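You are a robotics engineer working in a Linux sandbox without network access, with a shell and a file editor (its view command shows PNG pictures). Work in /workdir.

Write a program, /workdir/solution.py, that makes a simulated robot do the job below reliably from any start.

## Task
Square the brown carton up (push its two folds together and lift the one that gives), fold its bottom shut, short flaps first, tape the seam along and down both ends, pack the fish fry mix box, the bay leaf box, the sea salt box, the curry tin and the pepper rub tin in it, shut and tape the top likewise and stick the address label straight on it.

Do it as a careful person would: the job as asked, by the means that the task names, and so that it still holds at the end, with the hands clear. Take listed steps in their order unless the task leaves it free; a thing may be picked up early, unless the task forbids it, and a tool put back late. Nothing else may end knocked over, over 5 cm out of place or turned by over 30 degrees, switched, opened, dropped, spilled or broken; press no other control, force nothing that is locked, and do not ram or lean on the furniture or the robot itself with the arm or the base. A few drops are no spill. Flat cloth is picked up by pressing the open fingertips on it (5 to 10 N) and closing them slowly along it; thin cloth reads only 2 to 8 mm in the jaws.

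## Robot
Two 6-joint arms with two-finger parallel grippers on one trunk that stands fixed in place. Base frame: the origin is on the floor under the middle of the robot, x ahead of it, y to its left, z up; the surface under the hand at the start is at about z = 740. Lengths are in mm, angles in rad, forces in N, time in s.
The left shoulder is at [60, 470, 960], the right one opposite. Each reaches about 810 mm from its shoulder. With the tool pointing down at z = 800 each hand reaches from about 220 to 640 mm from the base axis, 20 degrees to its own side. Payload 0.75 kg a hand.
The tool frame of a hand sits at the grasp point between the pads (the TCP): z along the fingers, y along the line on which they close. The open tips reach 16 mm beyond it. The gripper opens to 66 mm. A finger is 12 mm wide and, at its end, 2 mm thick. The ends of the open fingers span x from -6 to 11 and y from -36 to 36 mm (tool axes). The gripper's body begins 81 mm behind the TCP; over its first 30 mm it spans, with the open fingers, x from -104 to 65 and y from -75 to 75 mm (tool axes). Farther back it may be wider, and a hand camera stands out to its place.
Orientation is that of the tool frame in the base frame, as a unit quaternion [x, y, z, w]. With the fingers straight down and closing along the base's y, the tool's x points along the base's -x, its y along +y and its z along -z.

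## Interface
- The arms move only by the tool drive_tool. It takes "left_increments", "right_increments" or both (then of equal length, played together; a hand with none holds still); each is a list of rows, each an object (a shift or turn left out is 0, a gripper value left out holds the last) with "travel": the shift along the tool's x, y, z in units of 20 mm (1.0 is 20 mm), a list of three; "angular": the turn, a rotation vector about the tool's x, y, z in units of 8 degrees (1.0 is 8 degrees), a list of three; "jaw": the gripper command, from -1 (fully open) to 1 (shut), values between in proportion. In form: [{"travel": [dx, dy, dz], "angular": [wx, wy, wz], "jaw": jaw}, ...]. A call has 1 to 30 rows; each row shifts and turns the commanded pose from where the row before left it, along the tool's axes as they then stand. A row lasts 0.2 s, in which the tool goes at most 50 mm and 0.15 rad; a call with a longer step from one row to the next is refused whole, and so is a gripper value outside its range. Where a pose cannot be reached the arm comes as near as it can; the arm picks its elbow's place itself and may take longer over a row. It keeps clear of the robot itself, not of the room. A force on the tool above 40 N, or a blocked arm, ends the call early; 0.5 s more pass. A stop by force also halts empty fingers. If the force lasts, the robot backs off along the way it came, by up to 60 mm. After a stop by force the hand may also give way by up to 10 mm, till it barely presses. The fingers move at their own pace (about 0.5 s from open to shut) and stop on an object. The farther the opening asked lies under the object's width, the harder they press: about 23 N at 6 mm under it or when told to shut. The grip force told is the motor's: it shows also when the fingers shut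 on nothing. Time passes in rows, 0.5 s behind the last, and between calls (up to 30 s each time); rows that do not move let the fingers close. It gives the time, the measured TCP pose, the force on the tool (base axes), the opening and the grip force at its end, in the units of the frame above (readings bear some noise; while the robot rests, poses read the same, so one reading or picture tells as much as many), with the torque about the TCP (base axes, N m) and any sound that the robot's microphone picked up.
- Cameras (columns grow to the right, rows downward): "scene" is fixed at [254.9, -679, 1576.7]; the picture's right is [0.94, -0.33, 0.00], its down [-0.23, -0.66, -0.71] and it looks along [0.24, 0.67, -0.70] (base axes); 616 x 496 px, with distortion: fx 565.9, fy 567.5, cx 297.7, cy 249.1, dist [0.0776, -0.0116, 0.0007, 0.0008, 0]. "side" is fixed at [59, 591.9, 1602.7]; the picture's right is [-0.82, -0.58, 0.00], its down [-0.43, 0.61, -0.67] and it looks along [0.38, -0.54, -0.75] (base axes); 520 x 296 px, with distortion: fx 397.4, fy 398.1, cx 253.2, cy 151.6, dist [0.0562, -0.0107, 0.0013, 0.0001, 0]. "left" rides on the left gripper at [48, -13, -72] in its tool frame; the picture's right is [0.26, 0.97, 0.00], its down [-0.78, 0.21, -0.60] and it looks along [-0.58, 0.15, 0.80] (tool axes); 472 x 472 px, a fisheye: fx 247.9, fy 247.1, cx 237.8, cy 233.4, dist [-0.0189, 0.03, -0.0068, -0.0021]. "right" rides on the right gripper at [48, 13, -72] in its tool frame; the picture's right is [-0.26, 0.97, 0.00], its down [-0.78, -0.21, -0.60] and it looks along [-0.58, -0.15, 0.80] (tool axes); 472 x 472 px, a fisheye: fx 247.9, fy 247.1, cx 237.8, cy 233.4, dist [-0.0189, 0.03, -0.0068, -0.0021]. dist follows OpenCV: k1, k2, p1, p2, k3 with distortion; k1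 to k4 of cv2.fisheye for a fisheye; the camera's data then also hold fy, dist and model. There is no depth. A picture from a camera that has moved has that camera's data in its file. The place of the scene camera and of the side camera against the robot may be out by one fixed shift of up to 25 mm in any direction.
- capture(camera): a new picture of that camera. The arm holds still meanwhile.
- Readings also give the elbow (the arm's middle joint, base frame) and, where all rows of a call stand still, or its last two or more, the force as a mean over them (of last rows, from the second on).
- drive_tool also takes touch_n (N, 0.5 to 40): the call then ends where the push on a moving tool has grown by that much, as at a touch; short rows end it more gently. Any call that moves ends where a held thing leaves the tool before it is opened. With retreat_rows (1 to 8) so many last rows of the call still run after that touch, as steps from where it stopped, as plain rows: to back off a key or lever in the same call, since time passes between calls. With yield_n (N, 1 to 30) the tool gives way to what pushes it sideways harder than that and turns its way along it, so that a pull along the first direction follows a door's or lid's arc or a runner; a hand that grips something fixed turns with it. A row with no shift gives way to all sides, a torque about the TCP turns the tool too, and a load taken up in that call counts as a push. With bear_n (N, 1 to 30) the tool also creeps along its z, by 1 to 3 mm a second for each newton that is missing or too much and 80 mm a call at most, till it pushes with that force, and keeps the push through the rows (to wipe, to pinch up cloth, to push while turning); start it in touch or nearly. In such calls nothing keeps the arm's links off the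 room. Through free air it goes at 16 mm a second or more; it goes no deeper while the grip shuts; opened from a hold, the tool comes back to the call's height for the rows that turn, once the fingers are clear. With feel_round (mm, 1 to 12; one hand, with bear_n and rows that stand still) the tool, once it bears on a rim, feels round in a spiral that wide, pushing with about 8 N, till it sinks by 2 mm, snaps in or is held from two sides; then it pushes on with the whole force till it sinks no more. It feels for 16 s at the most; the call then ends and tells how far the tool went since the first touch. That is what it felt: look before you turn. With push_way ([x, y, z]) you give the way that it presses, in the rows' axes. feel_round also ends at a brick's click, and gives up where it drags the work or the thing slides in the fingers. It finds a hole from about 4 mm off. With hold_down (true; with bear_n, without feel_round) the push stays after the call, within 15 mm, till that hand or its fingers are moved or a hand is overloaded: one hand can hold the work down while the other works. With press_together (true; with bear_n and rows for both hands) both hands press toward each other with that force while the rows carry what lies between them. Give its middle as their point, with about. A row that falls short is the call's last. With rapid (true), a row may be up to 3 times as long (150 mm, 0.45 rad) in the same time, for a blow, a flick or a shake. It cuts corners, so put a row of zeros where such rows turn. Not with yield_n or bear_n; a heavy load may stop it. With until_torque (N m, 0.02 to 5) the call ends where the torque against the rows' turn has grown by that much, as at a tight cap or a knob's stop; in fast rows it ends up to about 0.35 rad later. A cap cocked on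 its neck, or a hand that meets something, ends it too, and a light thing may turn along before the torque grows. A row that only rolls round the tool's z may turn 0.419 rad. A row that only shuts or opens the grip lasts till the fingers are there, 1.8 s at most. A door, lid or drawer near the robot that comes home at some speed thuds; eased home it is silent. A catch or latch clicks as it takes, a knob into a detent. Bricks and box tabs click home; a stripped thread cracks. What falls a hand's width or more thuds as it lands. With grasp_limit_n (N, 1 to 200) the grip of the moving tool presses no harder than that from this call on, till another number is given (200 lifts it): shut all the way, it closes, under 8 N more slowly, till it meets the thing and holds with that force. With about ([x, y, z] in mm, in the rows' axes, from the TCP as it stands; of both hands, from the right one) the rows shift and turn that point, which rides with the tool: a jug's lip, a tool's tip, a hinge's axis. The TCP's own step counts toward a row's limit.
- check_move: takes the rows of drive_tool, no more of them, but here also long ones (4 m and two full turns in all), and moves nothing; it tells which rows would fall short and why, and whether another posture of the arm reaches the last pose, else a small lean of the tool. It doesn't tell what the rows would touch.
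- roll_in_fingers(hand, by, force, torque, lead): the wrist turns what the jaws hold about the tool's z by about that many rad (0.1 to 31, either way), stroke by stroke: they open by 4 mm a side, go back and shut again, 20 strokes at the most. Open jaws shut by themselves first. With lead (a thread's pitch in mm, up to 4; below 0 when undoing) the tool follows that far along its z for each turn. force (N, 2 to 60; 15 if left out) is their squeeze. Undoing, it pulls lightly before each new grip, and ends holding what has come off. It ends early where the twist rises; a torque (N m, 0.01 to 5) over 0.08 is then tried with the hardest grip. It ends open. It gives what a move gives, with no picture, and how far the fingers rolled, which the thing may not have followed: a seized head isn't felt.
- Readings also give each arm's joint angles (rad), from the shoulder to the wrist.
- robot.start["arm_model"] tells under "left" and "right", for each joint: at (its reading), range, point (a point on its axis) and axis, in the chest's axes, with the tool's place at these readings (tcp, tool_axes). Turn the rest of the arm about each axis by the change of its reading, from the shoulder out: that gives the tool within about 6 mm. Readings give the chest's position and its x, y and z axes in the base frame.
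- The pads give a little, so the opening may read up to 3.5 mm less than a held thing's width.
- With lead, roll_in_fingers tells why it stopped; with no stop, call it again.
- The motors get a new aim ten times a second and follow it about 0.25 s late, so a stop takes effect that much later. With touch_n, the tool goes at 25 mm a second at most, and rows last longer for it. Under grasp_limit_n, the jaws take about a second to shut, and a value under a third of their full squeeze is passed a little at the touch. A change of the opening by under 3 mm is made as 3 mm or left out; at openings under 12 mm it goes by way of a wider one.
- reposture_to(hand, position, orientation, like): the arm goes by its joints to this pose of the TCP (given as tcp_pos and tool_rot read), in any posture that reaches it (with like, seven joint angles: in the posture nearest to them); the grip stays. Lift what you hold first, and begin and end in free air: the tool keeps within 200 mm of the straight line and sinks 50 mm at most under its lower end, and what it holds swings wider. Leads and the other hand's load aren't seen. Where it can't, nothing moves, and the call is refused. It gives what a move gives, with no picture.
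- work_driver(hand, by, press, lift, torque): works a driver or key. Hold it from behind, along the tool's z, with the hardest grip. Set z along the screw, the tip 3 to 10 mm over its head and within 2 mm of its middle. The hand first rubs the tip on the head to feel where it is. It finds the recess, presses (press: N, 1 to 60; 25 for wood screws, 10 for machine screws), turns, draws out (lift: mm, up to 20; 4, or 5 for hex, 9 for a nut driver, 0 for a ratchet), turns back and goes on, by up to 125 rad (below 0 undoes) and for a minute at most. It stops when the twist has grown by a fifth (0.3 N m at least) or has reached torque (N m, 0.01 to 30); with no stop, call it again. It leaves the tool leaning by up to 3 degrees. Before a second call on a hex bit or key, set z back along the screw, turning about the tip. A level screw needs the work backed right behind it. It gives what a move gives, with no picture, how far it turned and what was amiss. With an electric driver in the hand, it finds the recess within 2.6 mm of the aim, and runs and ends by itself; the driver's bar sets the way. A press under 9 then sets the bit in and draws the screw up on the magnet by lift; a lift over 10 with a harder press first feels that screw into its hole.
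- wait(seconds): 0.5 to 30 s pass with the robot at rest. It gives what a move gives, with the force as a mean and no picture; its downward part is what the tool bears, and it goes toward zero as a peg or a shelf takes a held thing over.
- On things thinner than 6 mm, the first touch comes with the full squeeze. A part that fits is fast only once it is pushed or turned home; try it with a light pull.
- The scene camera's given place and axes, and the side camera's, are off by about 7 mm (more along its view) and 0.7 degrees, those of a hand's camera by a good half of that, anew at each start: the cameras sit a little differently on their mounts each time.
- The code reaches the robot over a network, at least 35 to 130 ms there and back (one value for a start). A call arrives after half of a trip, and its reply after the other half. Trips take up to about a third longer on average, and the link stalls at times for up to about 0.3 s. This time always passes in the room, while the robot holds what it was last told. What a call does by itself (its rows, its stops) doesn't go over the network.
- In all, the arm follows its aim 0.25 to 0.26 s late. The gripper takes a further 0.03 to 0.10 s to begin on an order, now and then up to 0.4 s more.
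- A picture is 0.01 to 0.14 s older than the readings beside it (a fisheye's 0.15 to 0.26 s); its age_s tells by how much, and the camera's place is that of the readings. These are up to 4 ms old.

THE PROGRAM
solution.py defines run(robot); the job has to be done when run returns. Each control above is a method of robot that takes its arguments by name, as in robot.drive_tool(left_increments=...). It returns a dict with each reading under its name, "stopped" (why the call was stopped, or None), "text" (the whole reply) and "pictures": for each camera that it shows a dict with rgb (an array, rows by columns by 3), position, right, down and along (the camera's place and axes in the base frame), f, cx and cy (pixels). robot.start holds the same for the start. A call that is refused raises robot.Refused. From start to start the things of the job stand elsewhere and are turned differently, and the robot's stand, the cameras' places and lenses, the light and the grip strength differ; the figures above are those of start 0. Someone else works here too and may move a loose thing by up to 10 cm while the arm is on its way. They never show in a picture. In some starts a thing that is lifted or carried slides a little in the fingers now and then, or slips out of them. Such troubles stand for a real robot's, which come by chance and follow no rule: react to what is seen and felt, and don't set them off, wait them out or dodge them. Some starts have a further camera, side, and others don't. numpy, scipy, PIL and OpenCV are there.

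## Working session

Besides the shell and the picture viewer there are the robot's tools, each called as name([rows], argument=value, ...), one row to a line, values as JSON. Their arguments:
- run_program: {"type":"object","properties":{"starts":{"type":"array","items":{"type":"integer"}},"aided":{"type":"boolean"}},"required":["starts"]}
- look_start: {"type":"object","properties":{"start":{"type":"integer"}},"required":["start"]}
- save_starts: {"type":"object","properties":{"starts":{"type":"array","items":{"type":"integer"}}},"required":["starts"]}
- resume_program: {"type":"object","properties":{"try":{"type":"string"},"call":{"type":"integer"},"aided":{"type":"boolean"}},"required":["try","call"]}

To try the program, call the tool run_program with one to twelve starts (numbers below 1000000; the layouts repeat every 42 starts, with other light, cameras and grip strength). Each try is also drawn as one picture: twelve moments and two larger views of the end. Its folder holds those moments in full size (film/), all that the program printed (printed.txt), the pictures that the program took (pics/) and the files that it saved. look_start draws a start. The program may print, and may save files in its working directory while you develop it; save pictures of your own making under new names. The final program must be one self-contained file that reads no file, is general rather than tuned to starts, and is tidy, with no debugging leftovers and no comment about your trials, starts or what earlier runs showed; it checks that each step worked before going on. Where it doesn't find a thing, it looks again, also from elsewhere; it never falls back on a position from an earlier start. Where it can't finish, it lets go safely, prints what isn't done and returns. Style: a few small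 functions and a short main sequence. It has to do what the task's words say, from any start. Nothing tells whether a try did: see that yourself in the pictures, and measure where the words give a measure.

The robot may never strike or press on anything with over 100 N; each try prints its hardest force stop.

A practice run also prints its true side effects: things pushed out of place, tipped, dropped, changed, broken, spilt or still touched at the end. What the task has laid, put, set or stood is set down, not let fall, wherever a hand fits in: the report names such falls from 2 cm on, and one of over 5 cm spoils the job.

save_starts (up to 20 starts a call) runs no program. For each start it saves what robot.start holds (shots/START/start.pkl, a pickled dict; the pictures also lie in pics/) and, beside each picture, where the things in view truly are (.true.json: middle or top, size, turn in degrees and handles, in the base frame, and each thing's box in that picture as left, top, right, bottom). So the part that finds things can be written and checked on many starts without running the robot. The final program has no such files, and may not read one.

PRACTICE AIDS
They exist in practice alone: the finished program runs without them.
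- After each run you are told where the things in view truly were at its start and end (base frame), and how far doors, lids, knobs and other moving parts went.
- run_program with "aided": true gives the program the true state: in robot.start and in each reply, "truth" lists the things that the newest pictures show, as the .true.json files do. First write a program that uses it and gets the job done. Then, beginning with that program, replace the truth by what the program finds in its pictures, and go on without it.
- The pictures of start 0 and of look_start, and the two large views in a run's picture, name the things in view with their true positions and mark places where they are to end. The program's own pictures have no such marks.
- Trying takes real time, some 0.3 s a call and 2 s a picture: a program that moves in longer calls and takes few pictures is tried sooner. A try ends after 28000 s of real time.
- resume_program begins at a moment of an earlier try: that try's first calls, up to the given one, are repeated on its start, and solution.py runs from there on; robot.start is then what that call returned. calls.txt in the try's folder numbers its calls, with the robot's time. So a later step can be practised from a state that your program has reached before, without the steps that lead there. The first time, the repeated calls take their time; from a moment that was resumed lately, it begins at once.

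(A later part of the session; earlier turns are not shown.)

```bash
cd /workdir && wc -l src/*.py && cat src/50_gun.py
```

```text
   96 src/00_geometry.py
  246 src/10_arm.py
   72 src/20_vision.py
  117 src/25_match.py
  131 src/30_calibrate.py
  139 src/35_find.py
  106 src/40_square.py
   80 src/45_flaps.py
   69 src/48_carry.py
  183 src/50_gun.py
  159 src/60_pack.py
   80 src/70_label.py
   98 src/90_main.py
  153 src/dev.py
 1729 total


# ---------------------------------------------------------------- the tape gun
# Gun frame: x to the nose, z up along the roller while the gun lies on its side, origin on the table.

ROLLER, ROLLER_RADIUS = np.array([139.5, -47.5, 29.0]), 12.0
GUN_WEIGHT, GUN_CENTRE = 3.7, np.array([38.0, 14.0, 29.0])
TOP_GRIP = tool(np.array([-52, -14, 29.0]), -Z, Y)
WORK_GRIP = tool(np.array([-52, -14, 22.0]), (np.sin(42 * DEG), 0, -np.cos(42 * DEG)), -Y)
ROOF, END = 52.5 + ROLLER_RADIUS, 124 + ROLLER_RADIUS


def gun_rolled(lying, t):
    """The gun part t of the way from lying to standing on its roller, whose lower rim stays in place."""
    rim = ROLLER * (1, 1, 0) - ROLLER_RADIUS * Y
    return (lying @ pose(rim) @ turn(Z, -35 * DEG * t) @ turn(X, 90 * DEG * t)
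            @ turn(Z, -35 * DEG * t, ROLLER_RADIUS * Y) @ pose(-rim))


def gun_upright(box, centre, pitch):
    """The gun with its roller's middle at `centre` of the box frame, trailing along the seam, handle up by `pitch`."""
    return box @ pose(centre, np.column_stack([-X, Z, Y])) @ turn(Z, -pitch * DEG) @ pose(-ROLLER)


def parking_place(arm, flat, gun):
    """Where the gun is clear of the carton and lies right for the wrist."""
    x, y = np.clip(gun[0, 3], 425, 470), min(-465, apply(flat, (205, 0, 0))[1] - 150)
    return placed(x, y, np.arctan2(y - arm.shoulder[1], x - 150) - 36 * DEG)


def held_gun(rig, hold):
    return held(rig, rig.right, GUN, hold, (7, 1.5, 7, 2, 4, 2))


def grasp_gun(rig, guess, grip):
    """Take the lying gun by its handle. Returns where it lies."""
    arm = rig.right
    gun = close_in(rig, arm, GUN, guess, shift(40 * (grip is TOP_GRIP), 0, 200) @ grip, shift(z=60) @ grip, 56)
    rig.move({arm: gun @ grip}, 60)
    rig.settle({arm: gun @ grip})
    rig.grip({arm: 0})
    if not 17 < arm.opening < 28:
        raise Failed("the tape gun is not in the hand")
    return gun


def place_gun(rig, job, spot):
    """Find the gun, and slide it over the table to a spot unless it is about there."""
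    arm = rig.right
    for _ in range(3):
        job.gun = find(rig, GUN, job.gun, [arm])
        if near(job.gun, spot, 25, 10):
            return
        gun = grasp_gun(rig, job.gun, TOP_GRIP)
        job.gun_places.append(gun)
        rig.move({arm: [shift(z=3) @ between(gun, spot, t) @ TOP_GRIP for t in np.linspace(0.2, 1, 5)]}, 80)
        job.gun = spot
        rig.grip({arm: 56})
        rig.lift(200, arm)
    raise Failed("the tape gun does not get to its place")


def take_gun(rig, guess):
    """Roll the gun upright on the table, where its weight cannot twist it in the fingers, and lift it."""
    arm, gun = rig.right, grasp_gun(rig, guess, WORK_GRIP)
    hold = inv(gun) @ arm.pose
    rig.move({arm: [gun_rolled(gun, t) @ hold for t in np.linspace(0.1, 1, 10)]}, 120)
    rig.lift(120, arm)
    return held_gun(rig, hold)


def lay_gun(rig, hold, place):
    arm = rig.right
    rig.swing({arm: shift(z=150) @ gun_rolled(place, 1) @ hold})
    hold = held_gun(rig, hold)
    rig.move({arm: shift(z=25) @ gun_rolled(place, 1) @ hold})
    rig.move({arm: [shift(z=3) @ gun_rolled(place, t) @ hold for t in np.linspace(1, 0, 11)]}, 100)
    rig.grip({arm: 56})
    rig.lift(200, arm)


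class Taping:
    """Steers the held gun's roller along the seam. Each stretch of tape that sticks is heard to rip off the roll.
    The lane leans a little toward the far flap, as the gun and the box both yield the other way."""

    def __init__(self, rig, box, hold):
        self.rig, self.arm, self.hold = rig, rig.right, hold
        self.lane, self.bias, self.unheard = box @ placed(0, -6, -2.3 * DEG, 0), np.zeros(3), 0
        rig.sounds.clear()

    @property
    def roller(self):
        return apply(inv(self.lane) @ self.arm.pose @ inv(self.hold), ROLLER)

    @property
    def rips(self):
        return self.rig.sounds.count("rip")

    def goal(self, x, z, pitch, push=np.zeros(3)):
        gun = gun_upright(self.lane, self.bias + (x, 0, z), pitch)
        T = self.arm.pressing(gun @ self.hold, GUN_WEIGHT * Z, apply(gun, GUN_CENTRE))
        return self.arm.pressing(T, self.lane[:3, :3] @ push, apply(gun, ROLLER))

    def go(self, *places, speed=80):
        self.rig.move({self.arm: [self.goal(*place) for place in places]}, speed)

    def hover(self, x, z, pitch):
        """Bring the roller down to a place in free air, and learn how far the arm falls short there."""
        self.go((x, z + 24, pitch), (x, z, pitch))
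        self.hold = held_gun(self.rig, self.hold)
        self.bias = np.clip(self.bias + (x, 0, z) - self.roller, -30, 30)

    def press(self, x, z, pitch, way, forces):
        """Push the roller on with growing force. Returns whether one more stretch has been heard to stick."""
        before = self.rips
        for force in forces:
            self.go((x, z, pitch, force * way), speed=30)
            if self.rips > before:
                return True
        return False

    def feel_for(self, x, z, pitch, way, offsets):
        """Come from free air and press at a place, then beside and below it, till the stretch there sticks."""
        lane = self.lane
        for aside, lower in offsets:
            self.lane = lane @ shift(y=aside)
            self.hover(x - 12 * way[0], z - lower - 12 * way[2], pitch)
            if way[0] > 0:
                self.bias[2] = 0  # at the first wall the push itself takes up the lag in height
            if self.press(x, z - lower, pitch, way, (3, 5, 7, 9)):
                return True
        self.lane = lane
        return False

    def along_wall(self, end, pitch):
        """Stick both stretches of an end wall, in the order in which the tape runs."""
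        before = self.rips
        for k, z in enumerate((42, 18 + end)[::end]):
            self.feel_for(end * END, z, pitch, -end * X, ((0, 0), (-10, 0), (0, 6), (10, 0), (0, -6)))
            if self.rips <= before + k:
                raise Failed("the tape does not stick")
            self.go((end * (END + 12), z, pitch), speed=50)

    def along_roof(self, first, last):
        """Stick the seam's stretches from `first` up to `last`."""
        for x in 20 * np.arange(first, last) - 110:
            rolled_on = x > -110 and self.press(x, ROOF, 90, -Z, (6, 8.5, 11))
            self.unheard += not (rolled_on or self.feel_for(x, ROOF, 90, -Z, ((0, 0), (-10, 0), (10, 0))))
            self.bias[:2] += 0.5 * ((x, 0) - self.roller[:2])
        self.go((x, ROOF + 15, 90), speed=50)

    def cut(self):
        """Tilt the blade against the tape and draw the gun away till the tape parts."""
        self.rig.sounds.clear()
        for place in ((175, 15, 45), (190, 45, 70), (195, 85, 80), (195, 125, 80), (195, 165, 80)):
            self.go(place)
            if "snap" in self.rig.sounds:
                return
        raise Failed("the tape is not cut")

    def leave(self):
        """Take the gun up and away from the box."""
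        self.go((self.roller[0] * 0.8, 190, 85), (-100, 190, 90), speed=150)


def tape_seam(rig, box, taping):
    """Run the tape up one end wall, along the seam and down the other, while the left hand holds the box."""
    left = rig.left
    rig.swing({rig.right: taping.goal(-175, 90, 110)})
    taping.along_wall(-1, 110)
    taping.go((-146, 78, 100))
    taping.along_roof(0, 5)
    rig.lift(60, left, speed=60)
    rig.swing({left: shift(z=60) @ beside_seam(box, left, 0)}, {left: 0})
    rig.move({left: [shift(z=20) @ beside_seam(box, left, 0), beside_seam(box, left, 9)]}, 80)
    taping.along_roof(5, 12)
    taping.go((135, 82, 60), (150, 65, 35))
    taping.along_wall(1, 35)
    torn = "snap" in rig.sounds
    print("   silent", taping.unheard, torn, taping.rips, np.round((inv(box) @ taping.lane)[1, 3]))
    taping.cut()
    if torn or taping.unheard > 1:
        raise Failed("the tape is not stuck all along the seam")
```

```bash
cd /workdir && cat src/00_geometry.py src/10_arm.py
```

```text
"""Set up, pack, tape and label a carton with two arms."""
import re
from collections import namedtuple
from contextlib import suppress
from copy import copy
from itertools import product, takewhile
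from types import SimpleNamespace

import cv2
import numpy as np
from scipy.optimize import least_squares
from scipy.spatial.transform import Rotation

X, Y, Z = np.eye(3)
DEG = np.pi / 180
TABLE = 740.0


class Failed(Exception):
    """A step did not work."""


# ---------------------------------------------------------------- geometry

def unit(v):
    return np.asarray(v, float) / np.linalg.norm(v)


def rot(vector):
    return cv2.Rodrigues(np.array(vector, float))[0]


def rotvec(R):
    return Rotation.from_matrix(R[:3, :3]).as_rotvec()


def pose(p=(0, 0, 0), R=np.eye(3)):
    T = np.eye(4)
    T[:3, :3], T[:3, 3] = R, p
    return T


def shift(x=0.0, y=0.0, z=0.0):
    return pose((x, y, z))


def turn(axis, angle, about=(0, 0, 0)):
    R = rot(np.asarray(axis, float) * angle)
    return pose(about - R @ about, R)


def inv(T):
    return pose(-T[:3, :3].T @ T[:3, 3], T[:3, :3].T)


def apply(T, points):
    return np.asarray(points, float) @ T[:3, :3].T + T[:3, 3]


def placed(x, y, yaw, z=TABLE):
    return pose((x, y, z), rot(Z * yaw))


def yaw_of(T):
    return np.arctan2(T[1, 0], T[0, 0])


def wrap(angle, period=2 * np.pi):
    return (angle + period / 2) % period - period / 2


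def tool(p, along, closing, point=(0, 0, 0)):
    """Tool pose with the fingers `along`, closing along `closing` and the tool's `point` at p."""
    z = unit(along)
    y = unit(closing - z * (z @ closing))
    R = np.column_stack([np.cross(y, z), y, z])
    return pose(p - R @ point, R)


def between(A, B, t):
    R = A[:3, :3] @ rot(rotvec(inv(A) @ B) * t)
    return pose(A[:3, 3] + t * (B - A)[:3, 3], R)


def gap(A, B):
    """Distance and angle between two poses."""
    return np.linalg.norm((A - B)[:3, 3]), np.linalg.norm(rotvec(inv(A) @ B))


def near(A, B, distance, degrees):
    return bool(np.all(np.less(gap(A, B), (distance, degrees * DEG))))


def skew(v):
    return np.array([[0, -v[2], v[1]], [v[2], 0, -v[0]], [-v[1], v[0], 0]])


# ---------------------------------------------------------------- arms

LOW = np.array([-3.054, -1.815, 0.035, -3.054, -1.833, -3.054])
HIGH = np.array([3.054, 1.222, 3.107, 3.054, 2.199, 3.054])
UPPER_ARM, ELBOW_SET, FOREARM, HAND = np.hypot(60, 300), np.arctan2(60, 300), 300.0, 199.7
REST = np.array([0.6, 0.4, 1.6, 0.0, 1.2, 0.0])
STIFFNESS = np.array([72, 130, 200, 41, 60, 20]) * 1000.0
# Spread of the calibration terms: joint zeros, joint scales, droop, base shift and tilt, camera shift and tilt.
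SPREAD = np.r_[np.array([0.6, 0.6, 0.6, 2, 2, 2]) * DEG, [0.5 * DEG] * 6, [0.2 * DEG] * 4,
               [3.0] * 3, [0.3 * DEG] * 3, 2.5, 2.5, 6.0, [0.4 * DEG] * 3]


class Arm:
    """One arm: kinematics, its calibration and the pose that it was last told."""

    def __init__(self, name, side, reply):
        self.name, self.side = name, side
        self.shoulder = np.array([60.0, 470.0 * side, 960.0])
        self.terms = np.zeros(len(SPREAD))
        self.update(reply)
        self.aim, self.shut = self.read, False

    def update(self, reply):
        def value(key):
            return np.array(reply[f"{self.name}_{key}"], float)
        self.read = pose(value("tcp_pos"), Rotation.from_quat(value("tool_rot")).as_matrix())
        self.q = np.delete(value("joint angles"), 2)
        self.force, self.opening = value("contact_force"), float(value("opening"))

    def chain(self, q):
        """Tool pose, and a point and the axis of each joint."""
        R, points, axes = np.eye(3), [self.shoulder], []
        links = ((0, 0, 0), (60, 0, 300), (0, 0, FOREARM), (0, 0, 0), (0, 0, 0), (0, 0, HAND))
        roll = -self.side * Z
        for angle, axis, link in zip(q, (roll, Y, Y, roll, Y, roll), links):
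            axes.append(R @ axis)
            R = R @ rot(axis * angle)
            points.append(points[-1] + R @ link)
        return pose(points[-1], R), np.array(points[:-1]), np.array(axes)

    def solve(self, T):
        """Joint angles for a tool pose, or None beyond the arm's reach."""
        w = T[:3, 3] - HAND * T[:3, 2] - self.shoulder
        c = (w @ w - UPPER_ARM ** 2 - FOREARM ** 2) / (2 * UPPER_ARM * FOREARM)
        if abs(c) > 1:
            return None
        yaw, bend = np.arctan2(w[1], w[0]), np.arccos(c)
        lean = np.arctan2(np.hypot(w[0], w[1]), w[2]) - np.arctan2(FOREARM * np.sin(bend), UPPER_ARM + FOREARM * c)
        M = (rot(Z * yaw) @ rot(Y * (lean + bend))).T @ T[:3, :3]
        return np.array([-self.side * yaw, lean - ELBOW_SET, bend + ELBOW_SET,
                         -self.side * np.arctan2(M[1, 2], M[0, 2]), np.arccos(np.clip(M[2, 2], -1, 1)),
                         -self.side * np.arctan2(M[2, 1], -M[2, 0])])

    def joints(self, T):
        q = self.solve(T)
        if q is None:
            raise Failed(f"the {self.name} arm cannot reach {np.round(T[:3, 3])}")
        return q

    def slack(self, T):
        """How far (rad) a pose stays from joint limits, full stretch and a straight wrist."""
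        q = self.solve(T)
        if q is None:
            return -1.0
        return min((q - LOW).min(), (HIGH - q).min(), q[2] - 0.4, q[4] - 0.2)

    def midway(self, first, last, t):
        """Tool pose part t of the way between two sets of joint angles, drawn onto the straight line."""
        q = first + t * (last - first)
        target = between(self.chain(first)[0], self.chain(last)[0], t)[:3, 3]
        for _ in range(3):
            T, points, axes = self.chain(q)
            J = np.cross(axes[:3], T[:3, 3] - points[:3])
            q[:3] += np.linalg.solve(J @ J.T + 60 ** 2 * np.eye(3), J @ (target - T[:3, 3]))
            q[2] = max(q[2], min(first[2], last[2], 0.6))
        return self.chain(q)[0]

    def basis(self, q):
        """Effect of each calibration term on the tool (shift at the TCP, turn), without the camera's terms."""
        T, points, axes = self.chain(q)
        J = np.vstack([np.cross(axes, T[:3, 3] - points).T, axes.T])
        masses = ((0.8, 0.3 * points[1] + 0.7 * points[2], 2), (0.75, (points[2] + points[3]) / 2, 4),
                  (0.85, apply(T, (-8, 0, -115)), 6))
        load = np.array([sum(np.cross(p - points[j], -0.00981 * m * Z) @ axes[j] for m, p, n in masses if j < n)
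                         for j in range(6)])
        base = np.block([[np.eye(3), -skew(T[:3, 3] - self.shoulder)], [np.zeros((3, 3)), np.eye(3)]])
        return np.hstack([J, J * (q - REST), (J * load)[:, 1:5], base])

    def corrected(self, read, q):
        """True tool pose for a pose that the motors read."""
        error = self.basis(q) @ self.terms[:-6]
        return pose(read[:3, 3] + error[:3], rot(error[3:]) @ read[:3, :3])

    def as_read(self, T):
        """Pose that the motors read when the tool truly is at T."""
        read = T
        for _ in range(2):
            error = self.basis(self.joints(read)) @ self.terms[:-6]
            read = pose(T[:3, 3] - error[:3], rot(-error[3:]) @ T[:3, :3])
        return read

    def pressing(self, T, force, at=None):
        """Goal at which the soft joints make the tool, held back at T, push with `force` (at a point, or its TCP)."""
        q = self.solve(T)
        if q is None:
            return T
        _, points, axes = self.chain(q)
        bend = np.cross(axes, (T[:3, 3] if at is None else at) - points) @ force / STIFFNESS
        return pose(T[:3, 3] + bend @ np.cross(axes, T[:3, 3] - points), rot(bend @ axes) @ T[:3, :3])

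    @property
    def pose(self):
        return self.corrected(self.read, self.q)

    @property
    def holding(self):
        return self.shut and self.opening > 10

    @property
    def goal(self):
        """True pose that belongs to the commanded one."""
        return self.corrected(self.aim, self.q)


def path(goals):
    """From a list of goals for each arm to a list for each arm."""
    return {arm: [goal[arm] for goal in goals] for arm in goals[0]}


def jaw_for(opening):
    return float(np.clip(1 - opening / 33.0, -1, 1))


class Rig:
    """The robot: moves in true poses of the base frame, and takes pictures."""

    def __init__(self, robot):
        self.robot, self.reply, self.sounds = robot, robot.start, []
        self.left, self.right = Arm("left", 1, robot.start), Arm("right", -1, robot.start)
        self.arms = (self.left, self.right)

    def note(self, reply):
        self.reply = reply
        self.sounds += re.findall("[a-z]+", str(reply.get("heard") or ""))
        for arm in self.arms:
            arm.update(reply)
        return reply["stopped"]

    def send(self, aims, openings, options):
        rows = {}
        for arm, way in aims.items():
            steps = [inv(A) @ B for A, B in zip([arm.aim] + way, way)]
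            rows[arm.name + "_increments"] = part = [
                {"travel": list(step[:3, 3] / 20), "angular": list(rotvec(step) / (8 * DEG))} for step in steps]
            if arm in openings:
                part[0]["jaw"] = jaw_for(openings[arm])
        try:
            reply = self.robot.drive_tool(**rows, **options)
        except self.robot.Refused as refusal:
            raise Failed(str(refusal))
        for arm, way in aims.items():
            arm.aim, arm.shut = way[-1], openings[arm] == 0 if arm in openings else arm.shut
        return self.note(reply)

    def play(self, aims, openings=None, **options):
        """Send one commanded pose per row for each arm in `aims`. Returns whether a touch ended it.
        It goes on where card has only slipped out from between open fingers."""
        while all(aims.values()):
            stopped, done = self.send({arm: way[:30] for arm, way in aims.items()}, openings or {}, options), 30
            told = {arm: arm.aim for arm in self.arms}
            if stopped or "out of reach" in self.reply["text"]:
                for arm in self.arms if stopped else aims:
                    arm.aim = arm.read
                if stopped and "as was asked" in stopped:
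                    return True
                if not stopped or "left the tool" not in stopped or getattr(self, re.search("left|right", stopped)[0]).shut:
                    raise Failed(stopped or "a pose is out of reach")
                done = int(re.search(r"\d+", stopped)[0])
                told.update({arm: way[done - 1] for arm, way in aims.items()})
                self.play({arm: [between(arm.aim, T, t) for t in (0.5, 1)] for arm, T in told.items()})
            aims = {arm: way[done:] for arm, way in aims.items()}
        return False

    def move(self, ways, speed=150, openings=None, **options):
        """Go straight through the waypoints of each arm (equally many), at `speed` mm/s at most."""
        ways = {arm: [arm.aim] + [arm.as_read(T) for T in (way if isinstance(way, list) else [way])]
                for arm, way in ways.items()}
        aims = {arm: [] for arm in ways}
        for k in range(1, len(next(iter(ways.values())))):
            gaps = np.max([gap(way[k - 1], way[k]) for way in ways.values()], axis=0)
            count = int(np.ceil(max(gaps[0] / (0.2 * speed), gaps[1] / min(0.14, speed / 900), 1e-3)))
            for arm, way in ways.items():
                aims[arm] += [between(way[k - 1], way[k], (i + 1) / count) for i in range(count)]
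        return self.play(aims, openings, **options)

    def swing(self, goals, openings=None):
        """Go straight to a pose of each arm while its wrist's joints turn evenly."""
        ends = {arm: (arm.joints(arm.aim), arm.joints(arm.as_read(T))) for arm, T in goals.items()}
        count = 2
        while count < 200:
            aims = {arm: [arm.midway(a, b, t) for t in np.linspace(0, 1, count + 1)] for arm, (a, b) in ends.items()}
            worst = np.max([gap(A, B) for way in aims.values() for A, B in zip(way, way[1:])], axis=0)
            need = max(worst[0] / 42, worst[1] / 0.14)
            if need <= 1:
                return self.play({arm: way[1:] for arm, way in aims.items()}, openings)
            count = int(count * need) + 1
        raise Failed("an arm finds no smooth way")

    def settle(self, goals, within=1.2):
        """Take out what friction and droop leave between the tools and their goals."""
        for _ in range(4):
            aims = {}
            for arm, T in goals.items():
                off, angle = gap(arm.pose, T)
                if off > 26:
                    raise Failed(f"the {arm.name} hand is held back")
                if off > within or angle > 0.8 * DEG:
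                    step = inv(arm.pose) @ T
                    aims[arm] = [arm.aim @ between(np.eye(4), step, min(0.9, 0.12 / angle))]
            if not aims:
                return
            self.play(aims)

    def lift(self, height, *arms, **options):
        self.move({arm: shift(z=height) @ arm.goal for arm in arms}, **options)

    def grip(self, openings, **options):
        return self.play({arm: [arm.aim] * 3 for arm in openings}, openings, **options)

    def rest(self):
        self.note(self.robot.wait(seconds=0.5))

    def look(self, arm):
        return View(self.robot.capture(camera=arm.name)["pictures"][arm.name], arm)

    def back_off(self):
        """Set down what a hand holds, and take the hands back and up."""
        for arm in self.arms:
            with suppress(Failed):
                if arm.holding:
                    self.lift(TABLE + 20 - arm.goal[2, 3], arm, speed=25, touch_n=8)
            with suppress(Failed):
                self.grip({arm: 66} if arm.holding else {arm: arm.opening + 1})
                way = [shift(z=z) @ arm.goal @ shift(z=-40) for z in np.linspace(0, max(1040 - arm.goal[2, 3], 0), 6)]
                self.move({arm: list(takewhile(lambda T: arm.slack(T) > 0, way))}, 100)
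```

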